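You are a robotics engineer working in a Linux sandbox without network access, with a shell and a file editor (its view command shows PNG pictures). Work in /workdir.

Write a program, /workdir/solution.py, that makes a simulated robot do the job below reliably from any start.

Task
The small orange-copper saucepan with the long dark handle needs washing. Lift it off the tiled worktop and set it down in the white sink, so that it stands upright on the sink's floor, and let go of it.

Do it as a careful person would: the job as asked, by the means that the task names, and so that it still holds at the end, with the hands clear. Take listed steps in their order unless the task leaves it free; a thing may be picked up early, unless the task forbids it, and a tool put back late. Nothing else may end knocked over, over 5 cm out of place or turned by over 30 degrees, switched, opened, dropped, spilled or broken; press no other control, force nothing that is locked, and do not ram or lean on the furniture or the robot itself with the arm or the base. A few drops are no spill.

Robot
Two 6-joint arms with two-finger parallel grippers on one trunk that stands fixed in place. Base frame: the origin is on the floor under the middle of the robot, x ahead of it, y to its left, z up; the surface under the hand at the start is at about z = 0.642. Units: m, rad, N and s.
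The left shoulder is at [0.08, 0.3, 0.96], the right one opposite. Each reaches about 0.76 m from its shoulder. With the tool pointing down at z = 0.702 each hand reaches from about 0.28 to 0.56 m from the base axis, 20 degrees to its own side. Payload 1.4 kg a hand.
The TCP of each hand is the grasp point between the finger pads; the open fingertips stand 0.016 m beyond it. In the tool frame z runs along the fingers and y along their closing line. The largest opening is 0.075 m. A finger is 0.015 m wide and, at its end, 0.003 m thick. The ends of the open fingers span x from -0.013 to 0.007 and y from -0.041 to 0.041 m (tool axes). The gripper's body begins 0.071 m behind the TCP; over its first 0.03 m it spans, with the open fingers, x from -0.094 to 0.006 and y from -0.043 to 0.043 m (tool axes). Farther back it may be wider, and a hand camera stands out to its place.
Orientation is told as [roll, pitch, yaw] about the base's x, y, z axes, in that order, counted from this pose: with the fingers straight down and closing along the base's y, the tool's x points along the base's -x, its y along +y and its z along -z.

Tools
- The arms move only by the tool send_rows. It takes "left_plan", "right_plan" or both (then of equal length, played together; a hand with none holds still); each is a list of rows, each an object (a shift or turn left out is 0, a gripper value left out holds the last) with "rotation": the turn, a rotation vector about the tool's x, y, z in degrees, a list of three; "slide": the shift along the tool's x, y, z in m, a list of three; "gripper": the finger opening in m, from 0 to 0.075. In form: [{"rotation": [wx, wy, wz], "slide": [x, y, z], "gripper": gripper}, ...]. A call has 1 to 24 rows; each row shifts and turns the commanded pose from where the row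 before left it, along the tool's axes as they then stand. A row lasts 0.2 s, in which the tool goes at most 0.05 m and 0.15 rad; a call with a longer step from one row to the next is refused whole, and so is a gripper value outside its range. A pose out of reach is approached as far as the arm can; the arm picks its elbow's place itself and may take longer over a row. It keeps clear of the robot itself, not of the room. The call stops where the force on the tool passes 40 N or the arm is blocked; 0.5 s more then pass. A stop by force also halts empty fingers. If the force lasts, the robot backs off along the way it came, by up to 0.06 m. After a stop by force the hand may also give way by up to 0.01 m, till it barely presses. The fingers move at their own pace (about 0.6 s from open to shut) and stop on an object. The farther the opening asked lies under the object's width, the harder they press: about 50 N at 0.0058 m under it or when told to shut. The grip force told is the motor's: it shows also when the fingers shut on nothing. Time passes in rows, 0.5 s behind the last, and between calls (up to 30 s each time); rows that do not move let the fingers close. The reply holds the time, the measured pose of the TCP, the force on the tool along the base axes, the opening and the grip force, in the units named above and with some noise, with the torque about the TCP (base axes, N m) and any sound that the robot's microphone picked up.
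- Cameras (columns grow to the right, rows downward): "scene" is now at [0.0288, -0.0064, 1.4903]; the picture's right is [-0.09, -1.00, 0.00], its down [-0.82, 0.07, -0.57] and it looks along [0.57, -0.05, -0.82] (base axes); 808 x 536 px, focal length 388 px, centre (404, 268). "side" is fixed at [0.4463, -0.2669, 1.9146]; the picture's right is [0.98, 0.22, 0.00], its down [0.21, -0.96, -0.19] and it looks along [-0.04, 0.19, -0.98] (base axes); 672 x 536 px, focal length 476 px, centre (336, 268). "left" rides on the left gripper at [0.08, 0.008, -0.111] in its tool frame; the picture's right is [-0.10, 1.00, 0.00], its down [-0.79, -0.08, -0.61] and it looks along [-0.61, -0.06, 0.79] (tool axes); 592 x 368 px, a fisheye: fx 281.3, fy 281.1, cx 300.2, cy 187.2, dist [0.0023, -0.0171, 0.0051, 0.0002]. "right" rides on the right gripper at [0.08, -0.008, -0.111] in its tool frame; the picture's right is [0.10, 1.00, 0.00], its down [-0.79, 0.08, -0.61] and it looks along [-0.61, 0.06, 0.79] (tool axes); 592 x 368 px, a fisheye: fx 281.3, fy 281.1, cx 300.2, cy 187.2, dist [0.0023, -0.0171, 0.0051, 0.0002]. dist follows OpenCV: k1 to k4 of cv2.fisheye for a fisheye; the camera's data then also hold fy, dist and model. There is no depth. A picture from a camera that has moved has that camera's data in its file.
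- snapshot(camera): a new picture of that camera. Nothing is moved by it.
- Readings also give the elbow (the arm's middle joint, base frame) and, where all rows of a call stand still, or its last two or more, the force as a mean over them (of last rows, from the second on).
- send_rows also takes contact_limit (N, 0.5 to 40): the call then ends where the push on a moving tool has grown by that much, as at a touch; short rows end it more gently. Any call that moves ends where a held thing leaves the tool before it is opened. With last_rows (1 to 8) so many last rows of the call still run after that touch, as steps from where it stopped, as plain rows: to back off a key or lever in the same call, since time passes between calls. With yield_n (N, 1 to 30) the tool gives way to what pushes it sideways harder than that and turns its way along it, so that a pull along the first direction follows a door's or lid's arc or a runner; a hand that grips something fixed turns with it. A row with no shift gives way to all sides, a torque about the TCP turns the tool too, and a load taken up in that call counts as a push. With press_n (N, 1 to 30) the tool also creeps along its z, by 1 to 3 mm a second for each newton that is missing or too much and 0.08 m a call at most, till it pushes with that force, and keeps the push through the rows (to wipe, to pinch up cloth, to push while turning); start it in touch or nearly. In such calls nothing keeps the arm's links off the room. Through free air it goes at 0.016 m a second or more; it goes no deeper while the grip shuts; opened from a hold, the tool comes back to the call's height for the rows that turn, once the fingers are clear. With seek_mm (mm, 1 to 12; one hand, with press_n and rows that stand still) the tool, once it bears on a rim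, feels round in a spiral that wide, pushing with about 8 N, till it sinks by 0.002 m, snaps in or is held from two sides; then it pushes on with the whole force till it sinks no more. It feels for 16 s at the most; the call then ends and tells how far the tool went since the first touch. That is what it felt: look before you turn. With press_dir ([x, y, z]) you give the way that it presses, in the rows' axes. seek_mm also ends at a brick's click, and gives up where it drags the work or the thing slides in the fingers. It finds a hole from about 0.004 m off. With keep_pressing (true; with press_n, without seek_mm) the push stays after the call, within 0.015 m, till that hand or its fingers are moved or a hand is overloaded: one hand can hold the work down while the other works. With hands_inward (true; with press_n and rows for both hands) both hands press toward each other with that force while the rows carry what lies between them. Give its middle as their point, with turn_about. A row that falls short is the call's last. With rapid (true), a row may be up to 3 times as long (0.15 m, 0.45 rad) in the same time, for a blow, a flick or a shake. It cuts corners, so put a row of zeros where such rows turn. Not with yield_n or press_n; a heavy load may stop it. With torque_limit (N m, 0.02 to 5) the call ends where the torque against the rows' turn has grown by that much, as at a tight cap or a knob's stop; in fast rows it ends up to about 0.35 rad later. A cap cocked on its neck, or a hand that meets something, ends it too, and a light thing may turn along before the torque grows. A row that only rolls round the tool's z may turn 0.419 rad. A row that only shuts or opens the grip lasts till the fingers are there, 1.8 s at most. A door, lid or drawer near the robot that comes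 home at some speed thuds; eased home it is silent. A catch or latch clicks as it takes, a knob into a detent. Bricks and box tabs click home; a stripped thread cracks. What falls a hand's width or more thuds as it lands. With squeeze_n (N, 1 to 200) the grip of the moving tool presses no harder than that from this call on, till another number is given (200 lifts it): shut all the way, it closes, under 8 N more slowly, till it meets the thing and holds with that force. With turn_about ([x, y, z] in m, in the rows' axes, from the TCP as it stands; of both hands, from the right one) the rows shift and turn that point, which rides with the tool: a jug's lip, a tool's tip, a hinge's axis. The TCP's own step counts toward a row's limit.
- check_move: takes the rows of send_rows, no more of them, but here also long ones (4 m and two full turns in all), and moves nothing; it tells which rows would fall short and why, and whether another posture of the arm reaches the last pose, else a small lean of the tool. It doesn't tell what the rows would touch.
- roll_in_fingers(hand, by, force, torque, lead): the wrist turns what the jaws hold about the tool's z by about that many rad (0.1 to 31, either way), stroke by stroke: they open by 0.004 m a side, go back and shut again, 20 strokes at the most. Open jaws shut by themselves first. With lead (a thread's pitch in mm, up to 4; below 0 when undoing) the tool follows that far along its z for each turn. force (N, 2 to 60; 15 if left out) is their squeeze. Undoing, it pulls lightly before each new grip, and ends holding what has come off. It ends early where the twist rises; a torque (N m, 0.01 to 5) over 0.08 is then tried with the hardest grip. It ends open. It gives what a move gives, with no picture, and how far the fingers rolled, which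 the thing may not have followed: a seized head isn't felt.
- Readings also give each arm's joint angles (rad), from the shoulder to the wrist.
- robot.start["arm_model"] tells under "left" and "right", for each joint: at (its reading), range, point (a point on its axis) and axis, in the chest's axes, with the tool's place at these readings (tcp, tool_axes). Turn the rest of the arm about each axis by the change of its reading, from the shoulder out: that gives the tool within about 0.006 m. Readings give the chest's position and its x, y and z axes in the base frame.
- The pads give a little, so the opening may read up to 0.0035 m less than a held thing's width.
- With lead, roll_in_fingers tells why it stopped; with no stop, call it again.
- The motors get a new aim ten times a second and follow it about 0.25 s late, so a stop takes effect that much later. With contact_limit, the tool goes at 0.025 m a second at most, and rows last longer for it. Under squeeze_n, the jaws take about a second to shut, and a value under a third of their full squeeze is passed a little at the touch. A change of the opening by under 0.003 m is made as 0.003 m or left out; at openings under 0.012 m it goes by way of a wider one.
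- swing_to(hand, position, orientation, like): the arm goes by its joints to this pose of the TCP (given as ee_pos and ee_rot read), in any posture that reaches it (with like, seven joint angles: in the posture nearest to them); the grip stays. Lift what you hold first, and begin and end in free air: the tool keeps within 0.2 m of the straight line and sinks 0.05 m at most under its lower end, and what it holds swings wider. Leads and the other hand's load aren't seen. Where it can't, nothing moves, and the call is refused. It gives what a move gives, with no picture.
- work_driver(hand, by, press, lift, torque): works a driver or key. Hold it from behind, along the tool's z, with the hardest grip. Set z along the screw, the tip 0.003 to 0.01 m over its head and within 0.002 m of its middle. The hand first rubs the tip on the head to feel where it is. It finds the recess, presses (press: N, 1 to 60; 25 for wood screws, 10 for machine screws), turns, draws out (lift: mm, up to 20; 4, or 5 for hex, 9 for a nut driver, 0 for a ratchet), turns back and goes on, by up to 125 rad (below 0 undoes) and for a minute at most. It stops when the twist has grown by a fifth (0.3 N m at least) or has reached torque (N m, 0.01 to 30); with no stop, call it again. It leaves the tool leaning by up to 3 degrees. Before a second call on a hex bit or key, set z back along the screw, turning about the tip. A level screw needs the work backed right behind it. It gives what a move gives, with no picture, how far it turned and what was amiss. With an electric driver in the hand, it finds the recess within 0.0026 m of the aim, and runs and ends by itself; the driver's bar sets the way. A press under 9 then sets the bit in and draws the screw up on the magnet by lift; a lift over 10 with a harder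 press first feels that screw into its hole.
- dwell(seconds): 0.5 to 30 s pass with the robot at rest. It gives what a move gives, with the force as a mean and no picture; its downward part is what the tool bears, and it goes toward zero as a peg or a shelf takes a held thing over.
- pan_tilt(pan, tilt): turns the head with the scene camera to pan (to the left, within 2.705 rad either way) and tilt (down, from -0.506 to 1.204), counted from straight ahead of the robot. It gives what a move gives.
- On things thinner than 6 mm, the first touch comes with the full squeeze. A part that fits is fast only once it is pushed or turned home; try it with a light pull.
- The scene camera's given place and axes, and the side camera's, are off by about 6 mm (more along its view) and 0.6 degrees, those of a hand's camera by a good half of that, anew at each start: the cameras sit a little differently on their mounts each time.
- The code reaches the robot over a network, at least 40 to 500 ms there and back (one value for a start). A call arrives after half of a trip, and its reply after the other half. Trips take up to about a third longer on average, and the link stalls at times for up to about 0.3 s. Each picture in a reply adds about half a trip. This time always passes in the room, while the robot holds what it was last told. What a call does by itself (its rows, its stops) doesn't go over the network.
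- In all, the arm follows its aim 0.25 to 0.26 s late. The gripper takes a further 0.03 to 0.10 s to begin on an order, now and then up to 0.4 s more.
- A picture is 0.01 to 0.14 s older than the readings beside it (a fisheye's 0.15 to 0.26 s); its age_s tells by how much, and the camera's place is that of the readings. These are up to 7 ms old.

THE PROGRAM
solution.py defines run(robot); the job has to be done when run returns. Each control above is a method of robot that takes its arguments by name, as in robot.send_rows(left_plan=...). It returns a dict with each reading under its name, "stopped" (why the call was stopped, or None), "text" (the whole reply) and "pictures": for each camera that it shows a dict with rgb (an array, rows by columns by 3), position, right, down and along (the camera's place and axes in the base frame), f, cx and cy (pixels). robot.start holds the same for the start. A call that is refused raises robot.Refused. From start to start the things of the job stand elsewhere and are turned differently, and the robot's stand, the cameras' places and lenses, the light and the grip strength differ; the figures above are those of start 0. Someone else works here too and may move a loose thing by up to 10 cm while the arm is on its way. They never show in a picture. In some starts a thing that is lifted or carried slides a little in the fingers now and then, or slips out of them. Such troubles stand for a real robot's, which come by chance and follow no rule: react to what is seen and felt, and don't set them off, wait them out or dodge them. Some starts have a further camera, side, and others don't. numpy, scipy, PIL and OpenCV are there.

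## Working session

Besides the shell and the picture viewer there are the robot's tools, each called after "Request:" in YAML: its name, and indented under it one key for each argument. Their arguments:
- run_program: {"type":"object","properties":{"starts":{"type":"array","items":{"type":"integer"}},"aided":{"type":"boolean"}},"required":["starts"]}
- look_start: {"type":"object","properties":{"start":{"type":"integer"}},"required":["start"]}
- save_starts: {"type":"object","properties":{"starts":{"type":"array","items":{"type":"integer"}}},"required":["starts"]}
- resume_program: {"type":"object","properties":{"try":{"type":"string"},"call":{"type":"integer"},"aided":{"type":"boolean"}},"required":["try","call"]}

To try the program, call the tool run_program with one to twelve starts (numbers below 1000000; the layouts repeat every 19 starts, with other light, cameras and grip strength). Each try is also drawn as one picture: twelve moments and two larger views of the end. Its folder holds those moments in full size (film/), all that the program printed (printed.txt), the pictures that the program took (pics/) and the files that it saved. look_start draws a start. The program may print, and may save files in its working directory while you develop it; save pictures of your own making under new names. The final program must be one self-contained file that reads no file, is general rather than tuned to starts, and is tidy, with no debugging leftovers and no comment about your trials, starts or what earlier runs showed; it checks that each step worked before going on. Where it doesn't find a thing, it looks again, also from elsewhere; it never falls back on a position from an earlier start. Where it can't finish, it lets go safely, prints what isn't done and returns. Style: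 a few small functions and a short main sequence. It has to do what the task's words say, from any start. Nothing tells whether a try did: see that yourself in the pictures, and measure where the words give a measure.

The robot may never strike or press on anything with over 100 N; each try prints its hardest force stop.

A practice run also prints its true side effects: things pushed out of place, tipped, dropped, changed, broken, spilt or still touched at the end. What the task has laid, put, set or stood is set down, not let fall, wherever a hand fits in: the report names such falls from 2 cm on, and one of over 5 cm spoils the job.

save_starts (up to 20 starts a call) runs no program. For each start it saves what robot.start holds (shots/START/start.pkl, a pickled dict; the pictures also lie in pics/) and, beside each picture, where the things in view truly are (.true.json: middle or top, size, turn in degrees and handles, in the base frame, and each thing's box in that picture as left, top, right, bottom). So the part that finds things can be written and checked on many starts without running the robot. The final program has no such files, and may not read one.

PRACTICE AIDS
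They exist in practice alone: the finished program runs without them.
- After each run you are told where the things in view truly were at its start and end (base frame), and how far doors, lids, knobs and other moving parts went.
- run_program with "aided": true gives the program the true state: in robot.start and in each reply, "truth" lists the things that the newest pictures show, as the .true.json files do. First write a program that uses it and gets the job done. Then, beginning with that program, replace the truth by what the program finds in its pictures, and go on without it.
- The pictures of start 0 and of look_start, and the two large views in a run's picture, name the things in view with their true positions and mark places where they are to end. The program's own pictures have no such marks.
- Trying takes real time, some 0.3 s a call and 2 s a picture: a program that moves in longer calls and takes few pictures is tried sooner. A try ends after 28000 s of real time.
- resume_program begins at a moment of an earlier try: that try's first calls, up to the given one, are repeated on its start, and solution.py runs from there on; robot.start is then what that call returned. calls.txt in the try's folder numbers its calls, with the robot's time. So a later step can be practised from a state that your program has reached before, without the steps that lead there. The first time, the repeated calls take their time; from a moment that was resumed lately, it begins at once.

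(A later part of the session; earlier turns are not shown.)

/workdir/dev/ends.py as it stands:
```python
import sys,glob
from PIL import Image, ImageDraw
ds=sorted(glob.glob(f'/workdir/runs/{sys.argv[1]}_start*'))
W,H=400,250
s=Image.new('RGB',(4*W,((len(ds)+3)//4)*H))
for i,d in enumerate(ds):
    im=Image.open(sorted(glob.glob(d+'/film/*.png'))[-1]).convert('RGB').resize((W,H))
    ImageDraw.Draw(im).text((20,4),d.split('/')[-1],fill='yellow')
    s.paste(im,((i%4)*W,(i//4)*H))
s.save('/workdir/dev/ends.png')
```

Request:
run_program:
  starts: [500,501,502,503,504,505,506,507,508,509,510,511]

```text
start 500: the program ran to its end; ended at 137 s after 64 calls; force stops 0; side effects: none; picture: runs/048_start500/film.png
truly, at the start (base frame, m): small copper saucepan middle [0.378, 0.168, 0.915], turned -113.0 degrees; kitchen sink inside top [0.518, -0.3, 0.642], turned -90.0 degrees; toaster browning dial middle [0.542, 0.42, 0.898], turned to 100.0 degrees (shut 0.0, open 250.0); toaster cancel button middle [0.545, 0.48, 0.898], slid to -0.0 (shut 0.0, open 0.002); odds and ends drawer middle [0.473, 0.389, 0.68], slid to 0.0 (shut 0.0, open 0.328); toaster lever middle [0.651, 0.45, 0.986], slid to -0.0 (shut 0.0, open 0.076); toaster middle [0.682, 0.45, 0.955], turned -90.0 degrees; toaster cord middle [0.866, 0.326, 0.879]; second tap spout middle [0.717, -0.3, 1.142], turned to 0.0 degrees (shut 0.0, open 60.0); second hot tap middle [0.795, -0.21, 0.976], turned to 0.0 degrees (shut 0.0, open 85.0); second cold tap middle [0.795, -0.39, 0.976], turned to 0.0 degrees (shut 0.0, open 85.0); plug middle [0.792, -0.139, 0.885], turned -90.0 degrees; toaster plug middle [0.946, 0.3, 0.985], turned -90.0 degrees
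truly, at the end (base frame, m): small copper saucepan middle [0.53, -0.264, 0.697], turned -98.0 degrees; kitchen sink inside top [0.518, -0.3, 0.642], turned -90.0 degrees; toaster cancel button middle [0.545, 0.48, 0.898], slid to -0.0 (shut 0.0, open 0.002); toaster browning dial middle [0.542, 0.42, 0.898], turned to 100.0 degrees (shut 0.0, open 250.0)
truly, parts that move: toaster browning dial turns from 0 (shut) to 250 (open) degrees: 100 at the start, 100 to 100 on the way, 100 at the end; toaster cancel button slides from 0 (shut) to 2 (open) mm: -0 at the start, -0 to -0 on the way, -0 at the end; odds and ends drawer slides from 0 (shut) to 328 (open) mm: 0 at the start, 0 to 0 on the way, 0 at the end; toaster lever slides from 0 (shut) to 76 (open) mm: -0 at the start, -0 to -0 on the way, -0 at the end; second tap spout turns from 0 (shut) to 60 (open) degrees: 0 at the start, 0 to 0 on the way, 0 at the end; second hot tap turns from 0 (shut) to 85 (open) degrees: 0 at the start, 0 to 0 on the way, 0 at the end; second cold tap turns from 0 (shut) to 85 (open) degrees: 0 at the start, 0 to 0 on the way, 0 at the end; sink cupboard left door turns from 0 (shut) to 100 (open) degrees: 0 at the start, 0 to 0 on the way, 0 at the end
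The saucepan stands upright in the sink.

start 501: the program ran to its end; ended at 87 s after 37 calls; force stops 0; side effects: none; picture: runs/048_start501/film.png
truly, at the start (base frame, m): small copper saucepan middle [0.548, 0.159, 0.915], turned -27.0 degrees; kitchen sink inside top [0.518, -0.35, 0.642], turned -90.0 degrees; toaster browning dial middle [0.542, 0.37, 0.898], turned to 100.0 degrees (shut 0.0, open 250.0); odds and ends drawer middle [0.473, 0.339, 0.68], slid to 0.0 (shut 0.0, open 0.328); toaster cancel button middle [0.545, 0.43, 0.898], slid to -0.0 (shut 0.0, open 0.002); toaster lever middle [0.651, 0.4, 0.986], slid to -0.0 (shut 0.0, open 0.076); toaster middle [0.682, 0.4, 0.955], turned -90.0 degrees; second hot tap middle [0.795, -0.26, 0.976], turned to 0.0 degrees (shut 0.0, open 85.0); second tap spout middle [0.717, -0.35, 1.142], turned to 0.0 degrees (shut 0.0, open 60.0); second cold tap middle [0.795, -0.44, 0.976], turned to 0.0 degrees (shut 0.0, open 85.0); plug middle [0.792, -0.096, 0.885], turned -90.0 degrees
truly, at the end (base frame, m): small copper saucepan middle [0.522, -0.307, 0.697], turned -119.0 degrees; kitchen sink inside top [0.518, -0.35, 0.642], turned -90.0 degrees; toaster cancel button middle [0.545, 0.43, 0.898], slid to -0.0 (shut 0.0, open 0.002); toaster browning dial middle [0.542, 0.37, 0.898], turned to 100.0 degrees (shut 0.0, open 250.0)
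truly, parts that move: toaster browning dial turns from 0 (shut) to 250 (open) degrees: 100 at the start, 100 to 100 on the way, 100 at the end; odds and ends drawer slides from 0 (shut) to 328 (open) mm: 0 at the start, 0 to 0 on the way, 0 at the end; toaster cancel button slides from 0 (shut) to 2 (open) mm: -0 at the start, -0 to -0 on the way, -0 at the end; toaster lever slides from 0 (shut) to 76 (open) mm: -0 at the start, -0 to -0 on the way, -0 at the end; second hot tap turns from 0 (shut) to 85 (open) degrees: 0 at the start, 0 to 0 on the way, 0 at the end; second tap spout turns from 0 (shut) to 60 (open) degrees: 0 at the start, 0 to 0 on the way, 0 at the end; second cold tap turns from 0 (shut) to 85 (open) degrees: 0 at the start, 0 to 0 on the way, 0 at the end; sink cupboard left door turns from 0 (shut) to 100 (open) degrees: 0 at the start, 0 to 0 on the way, 0 at the end
The saucepan stands upright in the sink.

start 502: the program ran to its end; ended at 133 s after 66 calls; force stops 0; side effects: none; picture: runs/048_start502/film.png
truly, at the start (base frame, m): small copper saucepan middle [0.446, 0.36, 0.915], turned 157.0 degrees; kitchen sink inside top [0.568, -0.2, 0.642], turned -90.0 degrees; toaster cancel button middle [0.595, 0.58, 0.898], slid to -0.0 (shut 0.0, open 0.002); toaster browning dial middle [0.592, 0.52, 0.898], turned to 100.0 degrees (shut 0.0, open 250.0); odds and ends drawer middle [0.523, 0.489, 0.68], slid to 0.0 (shut 0.0, open 0.328); toaster lever middle [0.701, 0.55, 0.986], slid to -0.0 (shut 0.0, open 0.076); kettle switch middle [0.623, 0.863, 0.898], turned to 0.0 degrees (shut 0.0, open 14.0)
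truly, at the end (base frame, m): small copper saucepan middle [0.628, -0.136, 0.697], turned -86.0 degrees; kitchen sink inside top [0.568, -0.2, 0.642], turned -90.0 degrees; toaster browning dial middle [0.592, 0.52, 0.898], turned to 100.0 degrees (shut 0.0, open 250.0)
truly, parts that move: toaster cancel button slides from 0 (shut) to 2 (open) mm: -0 at the start, -0 to -0 on the way, -0 at the end; toaster browning dial turns from 0 (shut) to 250 (open) degrees: 100 at the start, 100 to 100 on the way, 100 at the end; odds and ends drawer slides from 0 (shut) to 328 (open) mm: 0 at the start, 0 to 0 on the way, 0 at the end; toaster lever slides from 0 (shut) to 76 (open) mm: -0 at the start, -0 to -0 on the way, -0 at the end; kettle switch turns from 0 (shut) to 14 (open) degrees: 0 at the start, 0 to 0 on the way, 0 at the end; second tap spout turns from 0 (shut) to 60 (open) degrees: 0 at the start, 0 to 0 on the way, 0 at the end; second cold tap turns from 0 (shut) to 85 (open) degrees: 0 at the start, 0 to 0 on the way, 0 at the end; sink cupboard left door turns from 0 (shut) to 100 (open) degrees: 0 at the start, 0 to 0 on the way, 0 at the end
The saucepan stands upright in the sink.

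start 503: the program ran to its end; ended at 143 s after 63 calls; force stops 0; side effects: none; picture: runs/048_start503/film.png
truly, at the start (base frame, m): small copper saucepan middle [0.398, 0.359, 0.915], turned -115.0 degrees; kitchen sink inside top [0.518, -0.25, 0.642], turned -90.0 degrees; toaster browning dial middle [0.542, 0.47, 0.898], turned to 100.0 degrees (shut 0.0, open 250.0); odds and ends drawer middle [0.473, 0.439, 0.68], slid to 0.0 (shut 0.0, open 0.328); kettle switch middle [0.573, 0.813, 0.898], turned to 0.0 degrees (shut 0.0, open 14.0); second cold tap middle [0.795, -0.34, 0.976], turned to 0.0 degrees (shut 0.0, open 85.0); second tap spout middle [0.717, -0.25, 1.142], turned to 0.0 degrees (shut 0.0, open 60.0); toaster lever middle [0.651, 0.5, 0.986], slid to -0.0 (shut 0.0, open 0.076); tea towel drawer middle [0.473, 0.886, 0.68], slid to -0.0 (shut 0.0, open 0.328); second hot tap middle [0.795, -0.16, 0.976], turned to 0.0 degrees (shut 0.0, open 85.0); toaster middle [0.682, 0.5, 0.955], turned -90.0 degrees
truly, at the end (base frame, m): small copper saucepan middle [0.571, -0.284, 0.697], turned -90.0 degrees; kitchen sink inside top [0.518, -0.25, 0.642], turned -90.0 degrees; toaster cancel button middle [0.545, 0.53, 0.898], slid to -0.0 (shut 0.0, open 0.002); toaster browning dial middle [0.542, 0.47, 0.898], turned to 100.0 degrees (shut 0.0, open 250.0)
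truly, parts that move: toaster browning dial turns from 0 (shut) to 250 (open) degrees: 100 at the start, 100 to 100 on the way, 100 at the end; odds and ends drawer slides from 0 (shut) to 328 (open) mm: 0 at the start, 0 to 0 on the way, 0 at the end; kettle switch turns from 0 (shut) to 14 (open) degrees: 0 at the start, 0 to 0 on the way, 0 at the end; second cold tap turns from 0 (shut) to 85 (open) degrees: 0 at the start, 0 to 0 on the way, 0 at the end; second tap spout turns from 0 (shut) to 60 (open) degrees: 0 at the start, 0 to 0 on the way, 0 at the end; toaster lever slides from 0 (shut) to 76 (open) mm: -0 at the start, -0 to -0 on the way, -0 at the end; tea towel drawer slides from 0 (shut) to 328 (open) mm: -0 at the start, -0 to -0 on the way, -0 at the end; second hot tap turns from 0 (shut) to 85 (open) degrees: 0 at the start, 0 to 0 on the way, 0 at the end
The saucepan stands upright in the sink.

start 504: the program ran to its end; ended at 129 s after 66 calls; force stops 0; side effects: none; picture: runs/048_start504/film.png
truly, at the start (base frame, m): small copper saucepan middle [0.488, 0.219, 0.915], turned -87.0 degrees; kitchen sink inside top [0.518, -0.25, 0.642], turned -90.0 degrees; toaster browning dial middle [0.542, 0.47, 0.898], turned to 100.0 degrees (shut 0.0, open 250.0); odds and ends drawer middle [0.473, 0.439, 0.68], slid to 0.0 (shut 0.0, open 0.328); toaster cancel button middle [0.545, 0.53, 0.898], slid to -0.0 (shut 0.0, open 0.002); second cold tap middle [0.795, -0.34, 0.976], turned to 0.0 degrees (shut 0.0, open 85.0); toaster lever middle [0.651, 0.5, 0.986], slid to -0.0 (shut 0.0, open 0.076); second tap spout middle [0.717, -0.25, 1.142], turned to 0.0 degrees (shut 0.0, open 60.0); toaster middle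 [0.682, 0.5, 0.955], turned -90.0 degrees; second hot tap middle [0.795, -0.16, 0.976], turned to 0.0 degrees (shut 0.0, open 85.0); plug middle [0.792, -0.092, 0.885], turned -90.0 degrees
truly, at the end (base frame, m): small copper saucepan middle [0.527, -0.237, 0.697], turned -110.0 degrees; kitchen sink inside top [0.518, -0.25, 0.642], turned -90.0 degrees; toaster cancel button middle [0.545, 0.53, 0.898], slid to -0.0 (shut 0.0, open 0.002); toaster browning dial middle [0.542, 0.47, 0.898], turned to 100.0 degrees (shut 0.0, open 250.0)
truly, parts that move: toaster browning dial turns from 0 (shut) to 250 (open) degrees: 100 at the start, 100 to 100 on the way, 100 at the end; odds and ends drawer slides from 0 (shut) to 328 (open) mm: 0 at the start, 0 to 0 on the way, 0 at the end; toaster cancel button slides from 0 (shut) to 2 (open) mm: -0 at the start, -0 to -0 on the way, -0 at the end; second cold tap turns from 0 (shut) to 85 (open) degrees: 0 at the start, 0 to 0 on the way, 0 at the end; toaster lever slides from 0 (shut) to 76 (open) mm: -0 at the start, -0 to -0 on the way, -0 at the end; second tap spout turns from 0 (shut) to 60 (open) degrees: 0 at the start, 0 to 0 on the way, 0 at the end; second hot tap turns from 0 (shut) to 85 (open) degrees: 0 at the start, 0 to 0 on the way, 0 at the end; sink cupboard left door turns from 0 (shut) to 100 (open) degrees: 0 at the start, 0 to 0 on the way, 0 at the end
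The saucepan stands upright in the sink.

start 505: the program ran to its end; ended at 160 s after 71 calls; force stops 0; side effects: none; picture: runs/048_start505/film.png
truly, at the start (base frame, m): small copper saucepan middle [0.447, 0.133, 0.915], turned -177.0 degrees; kitchen sink inside top [0.568, -0.4, 0.642], turned -90.0 degrees; toaster browning dial middle [0.592, 0.32, 0.898], turned to 100.0 degrees (shut 0.0, open 250.0); odds and ends drawer middle [0.523, 0.289, 0.68], slid to 0.0 (shut 0.0, open 0.328); toaster lever middle [0.701, 0.35, 0.986], slid to -0.0 (shut 0.0, open 0.076); toaster middle [0.732, 0.35, 0.955], turned -90.0 degrees; kettle switch middle [0.623, 0.663, 0.898], turned to 0.0 degrees (shut 0.0, open 14.0)
truly, at the end (base frame, m): small copper saucepan middle [0.603, -0.316, 0.697], turned -97.0 degrees; kitchen sink inside top [0.568, -0.4, 0.642], turned -90.0 degrees
truly, parts that move: toaster browning dial turns from 0 (shut) to 250 (open) degrees: 100 at the start, 100 to 100 on the way, 100 at the end; odds and ends drawer slides from 0 (shut) to 328 (open) mm: 0 at the start, 0 to 0 on the way, 0 at the end; toaster lever slides from 0 (shut) to 76 (open) mm: -0 at the start, -0 to -0 on the way, -0 at the end; kettle switch turns from 0 (shut) to 14 (open) degrees: 0 at the start, 0 to 0 on the way, 0 at the end; second tap spout turns from 0 (shut) to 60 (open) degrees: 0 at the start, 0 to 0 on the way, 0 at the end; second hot tap turns from 0 (shut) to 85 (open) degrees: 0 at the start, 0 to 0 on the way, 0 at the end; toaster cancel button slides from 0 (shut) to 2 (open) mm: -0 at the start, -0 to -0 on the way, -0 at the end; sink cupboard left door turns from 0 (shut) to 100 (open)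 degrees: 0 at the start, 0 to 0 on the way, 0 at the end
Starting afresh: the pan is not where it was.
The saucepan stands upright in the sink.

start 506: the program ran to its end; ended at 151 s after 66 calls; force stops 0; side effects: none; picture: runs/048_start506/film.png
truly, at the start (base frame, m): small copper saucepan middle [0.445, 0.165, 0.915], turned -149.0 degrees; kitchen sink inside top [0.568, -0.3, 0.642], turned -90.0 degrees; toaster browning dial middle [0.592, 0.42, 0.898], turned to 100.0 degrees (shut 0.0, open 250.0); odds and ends drawer middle [0.523, 0.389, 0.68], slid to 0.0 (shut 0.0, open 0.328); toaster cancel button middle [0.595, 0.48, 0.898], slid to -0.0 (shut 0.0, open 0.002); toaster lever middle [0.701, 0.45, 0.986], slid to -0.0 (shut 0.0, open 0.076); second tap spout middle [0.767, -0.3, 1.142], turned to 0.0 degrees (shut 0.0, open 60.0)
truly, at the end (base frame, m): small copper saucepan middle [0.623, -0.319, 0.697], turned -95.0 degrees; kitchen sink inside top [0.568, -0.3, 0.642], turned -90.0 degrees
truly, parts that move: toaster browning dial turns from 0 (shut) to 250 (open) degrees: 100 at the start, 100 to 100 on the way, 100 at the end; odds and ends drawer slides from 0 (shut) to 328 (open) mm: 0 at the start, 0 to 0 on the way, 0 at the end; toaster cancel button slides from 0 (shut) to 2 (open) mm: -0 at the start, -0 to -0 on the way, -0 at the end; toaster lever slides from 0 (shut) to 76 (open) mm: -0 at the start, -0 to -0 on the way, -0 at the end; second tap spout turns from 0 (shut) to 60 (open) degrees: 0 at the start, 0 to 0 on the way, 0 at the end; second hot tap turns from 0 (shut) to 85 (open) degrees: 0 at the start, 0 to 0 on the way, 0 at the end; second cold tap turns from 0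 (shut) to 85 (open) degrees: 0 at the start, 0 to 0 on the way, 0 at the end; sink cupboard left door turns from 0 (shut) to 100 (open) degrees: 0 at the start, 0 to 0 on the way, 0 at the end
The saucepan stands upright in the sink.

start 507: the program ran to its end; ended at 150 s after 62 calls; force stops 0; side effects: none; picture: runs/048_start507/film.png
truly, at the start (base frame, m): small copper saucepan middle [0.505, 0.167, 0.915], turned -121.0 degrees; kitchen sink inside top [0.568, -0.3, 0.642], turned -90.0 degrees; toaster browning dial middle [0.592, 0.42, 0.898], turned to 100.0 degrees (shut 0.0, open 250.0); odds and ends drawer middle [0.523, 0.389, 0.68], slid to 0.0 (shut 0.0, open 0.328); toaster cancel button middle [0.595, 0.48, 0.898], slid to -0.0 (shut 0.0, open 0.002); toaster lever middle [0.701, 0.45, 0.986], slid to -0.0 (shut 0.0, open 0.076)
truly, at the end (base frame, m): small copper saucepan middle [0.574, -0.321, 0.697], turned -105.0 degrees; kitchen sink inside top [0.568, -0.3, 0.642], turned -90.0 degrees
truly, parts that move: toaster browning dial turns from 0 (shut) to 250 (open) degrees: 100 at the start, 100 to 100 on the way, 100 at the end; odds and ends drawer slides from 0 (shut) to 328 (open) mm: 0 at the start, 0 to 0 on the way, 0 at the end; toaster cancel button slides from 0 (shut) to 2 (open) mm: -0 at the start, -0 to -0 on the way, -0 at the end; toaster lever slides from 0 (shut) to 76 (open) mm: -0 at the start, -0 to -0 on the way, -0 at the end; second tap spout turns from 0 (shut) to 60 (open) degrees: 0 at the start, 0 to 0 on the way, 0 at the end; second hot tap turns from 0 (shut) to 85 (open) degrees: 0 at the start, 0 to 0 on the way, 0 at the end; second cold tap turns from 0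 (shut) to 85 (open) degrees: 0 at the start, 0 to 0 on the way, 0 at the end; sink cupboard left door turns from 0 (shut) to 100 (open) degrees: 0 at the start, 0 to 0 on the way, 0 at the end
The saucepan stands upright in the sink.

start 508: the program ran to its end; ended at 181 s after 85 calls; force stops 0; side effects: none; picture: runs/048_start508/film.png
truly, at the start (base frame, m): small copper saucepan middle [0.448, 0.374, 0.915], turned 150.0 degrees; kitchen sink inside top [0.568, -0.25, 0.642], turned -90.0 degrees; toaster browning dial middle [0.592, 0.47, 0.898], turned to 100.0 degrees (shut 0.0, open 250.0); odds and ends drawer middle [0.523, 0.439, 0.68], slid to 0.0 (shut 0.0, open 0.328); kettle switch middle [0.623, 0.813, 0.898], turned to 0.0 degrees (shut 0.0, open 14.0); toaster lever middle [0.701, 0.5, 0.986], slid to -0.0 (shut 0.0, open 0.076)
truly, at the end (base frame, m): small copper saucepan middle [0.564, -0.18, 0.697], turned 100.0 degrees; kitchen sink inside top [0.568, -0.25, 0.642], turned -90.0 degrees
truly, parts that move: toaster browning dial turns from 0 (shut) to 250 (open) degrees: 100 at the start, 100 to 100 on the way, 100 at the end; odds and ends drawer slides from 0 (shut) to 328 (open) mm: 0 at the start, 0 to 0 on the way, 0 at the end; kettle switch turns from 0 (shut) to 14 (open) degrees: 0 at the start, 0 to 0 on the way, 0 at the end; toaster lever slides from 0 (shut) to 76 (open) mm: -0 at the start, -0 to -0 on the way, -0 at the end; second tap spout turns from 0 (shut) to 60 (open) degrees: 0 at the start, 0 to 0 on the way, 0 at the end; toaster cancel button slides from 0 (shut) to 2 (open) mm: -0 at the start, -0 to -0 on the way, -0 at the end; second hot tap turns from 0 (shut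) to 85 (open) degrees: 0 at the start, 0 to 0 on the way, 0 at the end; sink cupboard left door turns from 0 (shut) to 100 (open) degrees: 0 at the start, 0 to 0 on the way, 0 at the end
Starting afresh: stopped in row 5 (right hand): the held thing left the tool; the commanded pose is now the measured one.
The saucepan stands upright in the sink.

start 509: the program ran to its end; ended at 171 s after 93 calls; force stops 0; side effects: none; picture: runs/048_start509/film.png
truly, at the start (base frame, m): small copper saucepan middle [0.451, 0.278, 0.915], turned -156.0 degrees; kitchen sink inside top [0.568, -0.3, 0.642], turned -90.0 degrees; toaster browning dial middle [0.592, 0.42, 0.898], turned to 100.0 degrees (shut 0.0, open 250.0); odds and ends drawer middle [0.523, 0.389, 0.68], slid to 0.0 (shut 0.0, open 0.328); toaster lever middle [0.701, 0.45, 0.986], slid to -0.0 (shut 0.0, open 0.076); toaster middle [0.732, 0.45, 0.955], turned -90.0 degrees; kettle switch middle [0.623, 0.763, 0.898], turned to 0.0 degrees (shut 0.0, open 14.0)
truly, at the end (base frame, m): small copper saucepan middle [0.602, -0.327, 0.697], turned -98.0 degrees; kitchen sink inside top [0.568, -0.3, 0.642], turned -90.0 degrees
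truly, parts that move: toaster browning dial turns from 0 (shut) to 250 (open) degrees: 100 at the start, 100 to 100 on the way, 100 at the end; odds and ends drawer slides from 0 (shut) to 328 (open) mm: 0 at the start, 0 to 0 on the way, 0 at the end; toaster lever slides from 0 (shut) to 76 (open) mm: -0 at the start, -0 to -0 on the way, -0 at the end; kettle switch turns from 0 (shut) to 14 (open) degrees: 0 at the start, 0 to 0 on the way, 0 at the end; second tap spout turns from 0 (shut) to 60 (open) degrees: 0 at the start, 0 to 0 on the way, 0 at the end; toaster cancel button slides from 0 (shut) to 2 (open) mm: -0 at the start, -0 to -0 on the way, -0 at the end; second hot tap turns from 0 (shut) to 85 (open) degrees: 0 at the start, 0 to 0 on the way, 0 at the end; second cold tap turns from 0 (shut) to 85 (open) degrees: 0 at the start, 0 to 0 on the way, 0 at the end
The saucepan stands upright in the sink.

start 510: the program ran to its end; ended at 132 s after 68 calls; force stops 0; side effects: none; picture: runs/048_start510/film.png
truly, at the start (base frame, m): small copper saucepan middle [0.546, 0.284, 0.915], turned -124.0 degrees; kitchen sink inside top [0.518, -0.2, 0.642], turned -90.0 degrees; toaster cancel button middle [0.545, 0.58, 0.898], slid to -0.0 (shut 0.0, open 0.002); toaster browning dial middle [0.542, 0.52, 0.898], turned to 100.0 degrees (shut 0.0, open 250.0); odds and ends drawer middle [0.473, 0.489, 0.68], slid to 0.0 (shut 0.0, open 0.328); toaster lever middle [0.651, 0.55, 0.986], slid to -0.0 (shut 0.0, open 0.076); second cold tap middle [0.795, -0.29, 0.976], turned to 0.0 degrees (shut 0.0, open 85.0); toaster middle [0.682, 0.55, 0.955], turned -90.0 degrees; kettle switch middle [0.573, 0.863, 0.898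], turned to 0.0 degrees (shut 0.0, open 14.0); second tap spout middle [0.717, -0.2, 1.142], turned to 0.0 degrees (shut 0.0, open 60.0)
truly, at the end (base frame, m): small copper saucepan middle [0.515, -0.212, 0.697], turned -109.0 degrees; kitchen sink inside top [0.518, -0.2, 0.642], turned -90.0 degrees; toaster browning dial middle [0.542, 0.52, 0.898], turned to 100.0 degrees (shut 0.0, open 250.0); toaster cancel button middle [0.545, 0.58, 0.898], slid to -0.0 (shut 0.0, open 0.002)
truly, parts that move: toaster cancel button slides from 0 (shut) to 2 (open) mm: -0 at the start, -0 to -0 on the way, -0 at the end; toaster browning dial turns from 0 (shut) to 250 (open) degrees: 100 at the start, 100 to 100 on the way, 100 at the end; odds and ends drawer slides from 0 (shut) to 328 (open) mm: 0 at the start, 0 to 0 on the way, 0 at the end; toaster lever slides from 0 (shut) to 76 (open) mm: -0 at the start, -0 to -0 on the way, -0 at the end; second cold tap turns from 0 (shut) to 85 (open) degrees: 0 at the start, 0 to 0 on the way, 0 at the end; kettle switch turns from 0 (shut) to 14 (open) degrees: 0 at the start, 0 to 0 on the way, 0 at the end; second tap spout turns from 0 (shut) to 60 (open) degrees: 0 at the start, 0 to 0 on the way, 0 at the end; second hot tap turns from 0 (shut) to 85 (open) degrees: 0 at the start, 0 to 0 on the way, 0 at the end
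The saucepan stands upright in the sink.

start 511: the program ran to its end; ended at 136 s after 66 calls; force stops 0; side effects: none; picture: runs/048_start511/film.png
truly, at the start (base frame, m): small copper saucepan middle [0.49, 0.26, 0.915], turned 171.0 degrees; kitchen sink inside top [0.518, -0.3, 0.642], turned -90.0 degrees; toaster browning dial middle [0.542, 0.42, 0.898], turned to 100.0 degrees (shut 0.0, open 250.0); odds and ends drawer middle [0.473, 0.389, 0.68], slid to 0.0 (shut 0.0, open 0.328); toaster lever middle [0.651, 0.45, 0.986], slid to -0.0 (shut 0.0, open 0.076); toaster middle [0.682, 0.45, 0.955], turned -90.0 degrees; kettle switch middle [0.573, 0.763, 0.898], turned to 0.0 degrees (shut 0.0, open 14.0); second tap spout middle [0.717, -0.3, 1.142], turned to 0.0 degrees (shut 0.0, open 60.0); second hot tap middle [0.795, -0.21, 0.976], turned to 0.0 degrees (shut 0.0, open 85.0); second cold tap middle [0.795, -0.39, 0.976], turned to 0.0 degrees (shut 0.0, open 85.0); plug middle [0.792, -0.138, 0.885], turned -90.0 degrees
truly, at the end (base frame, m): small copper saucepan middle [0.562, -0.208, 0.697], turned -100.0 degrees; kitchen sink inside top [0.518, -0.3, 0.642], turned -90.0 degrees; toaster browning dial middle [0.542, 0.42, 0.898], turned to 100.0 degrees (shut 0.0, open 250.0)
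truly, parts that move: toaster browning dial turns from 0 (shut) to 250 (open) degrees: 100 at the start, 100 to 100 on the way, 100 at the end; odds and ends drawer slides from 0 (shut) to 328 (open) mm: 0 at the start, 0 to 0 on the way, 0 at the end; toaster lever slides from 0 (shut) to 76 (open) mm: -0 at the start, -0 to -0 on the way, -0 at the end; kettle switch turns from 0 (shut) to 14 (open) degrees: 0 at the start, 0 to 0 on the way, 0 at the end; second tap spout turns from 0 (shut) to 60 (open) degrees: 0 at the start, 0 to 0 on the way, 0 at the end; second hot tap turns from 0 (shut) to 85 (open) degrees: 0 at the start, 0 to 0 on the way, 0 at the end; second cold tap turns from 0 (shut) to 85 (open) degrees: 0 at the start, 0 to 0 on the way, 0 at the end; sink cupboard left door turns from 0 (shut) to 100 (open) degrees: 0 at the start, 0 to 0 on the way, 0 at the end
The saucepan stands upright in the sink.
```

```bash
cd /workdir; python3 dev/ends.py 048; ls runs/048_start508; cat runs/048_start508/calls.txt | cut -c1-170 | sed -n 45,75p
```

```text
calls.txt
film
film.png
pics
printed.txt
solution.py
45 100.0 s send_rows
46 101.8 s send_rows
47 103.0 s send_rows
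48 104.7 s send_rows
49 106.5 s send_rows
50 108.6 s send_rows
51 110.9 s send_rows
52 116.4 s send_rows
53 118.4 s send_rows
54 120.2 s send_rows
55 121.4 s pan_tilt
56 121.7 s snapshot
57 129.8 s send_rows
58 132.4 s send_rows
59 132.7 s snapshot
60 135.0 s send_rows
61 135.3 s snapshot
62 138.7 s send_rows
63 139.0 s snapshot
64 141.6 s send_rows
65 143.4 s send_rows
66 144.7 s send_rows
67 146.4 s send_rows
68 148.2 s send_rows
69 150.0 s send_rows
70 150.2 s snapshot
71 156.6 s send_rows
72 158.5 s send_rows
73 159.5 s send_rows
74 160.5 s send_rows
75 161.4 s send_rows
```

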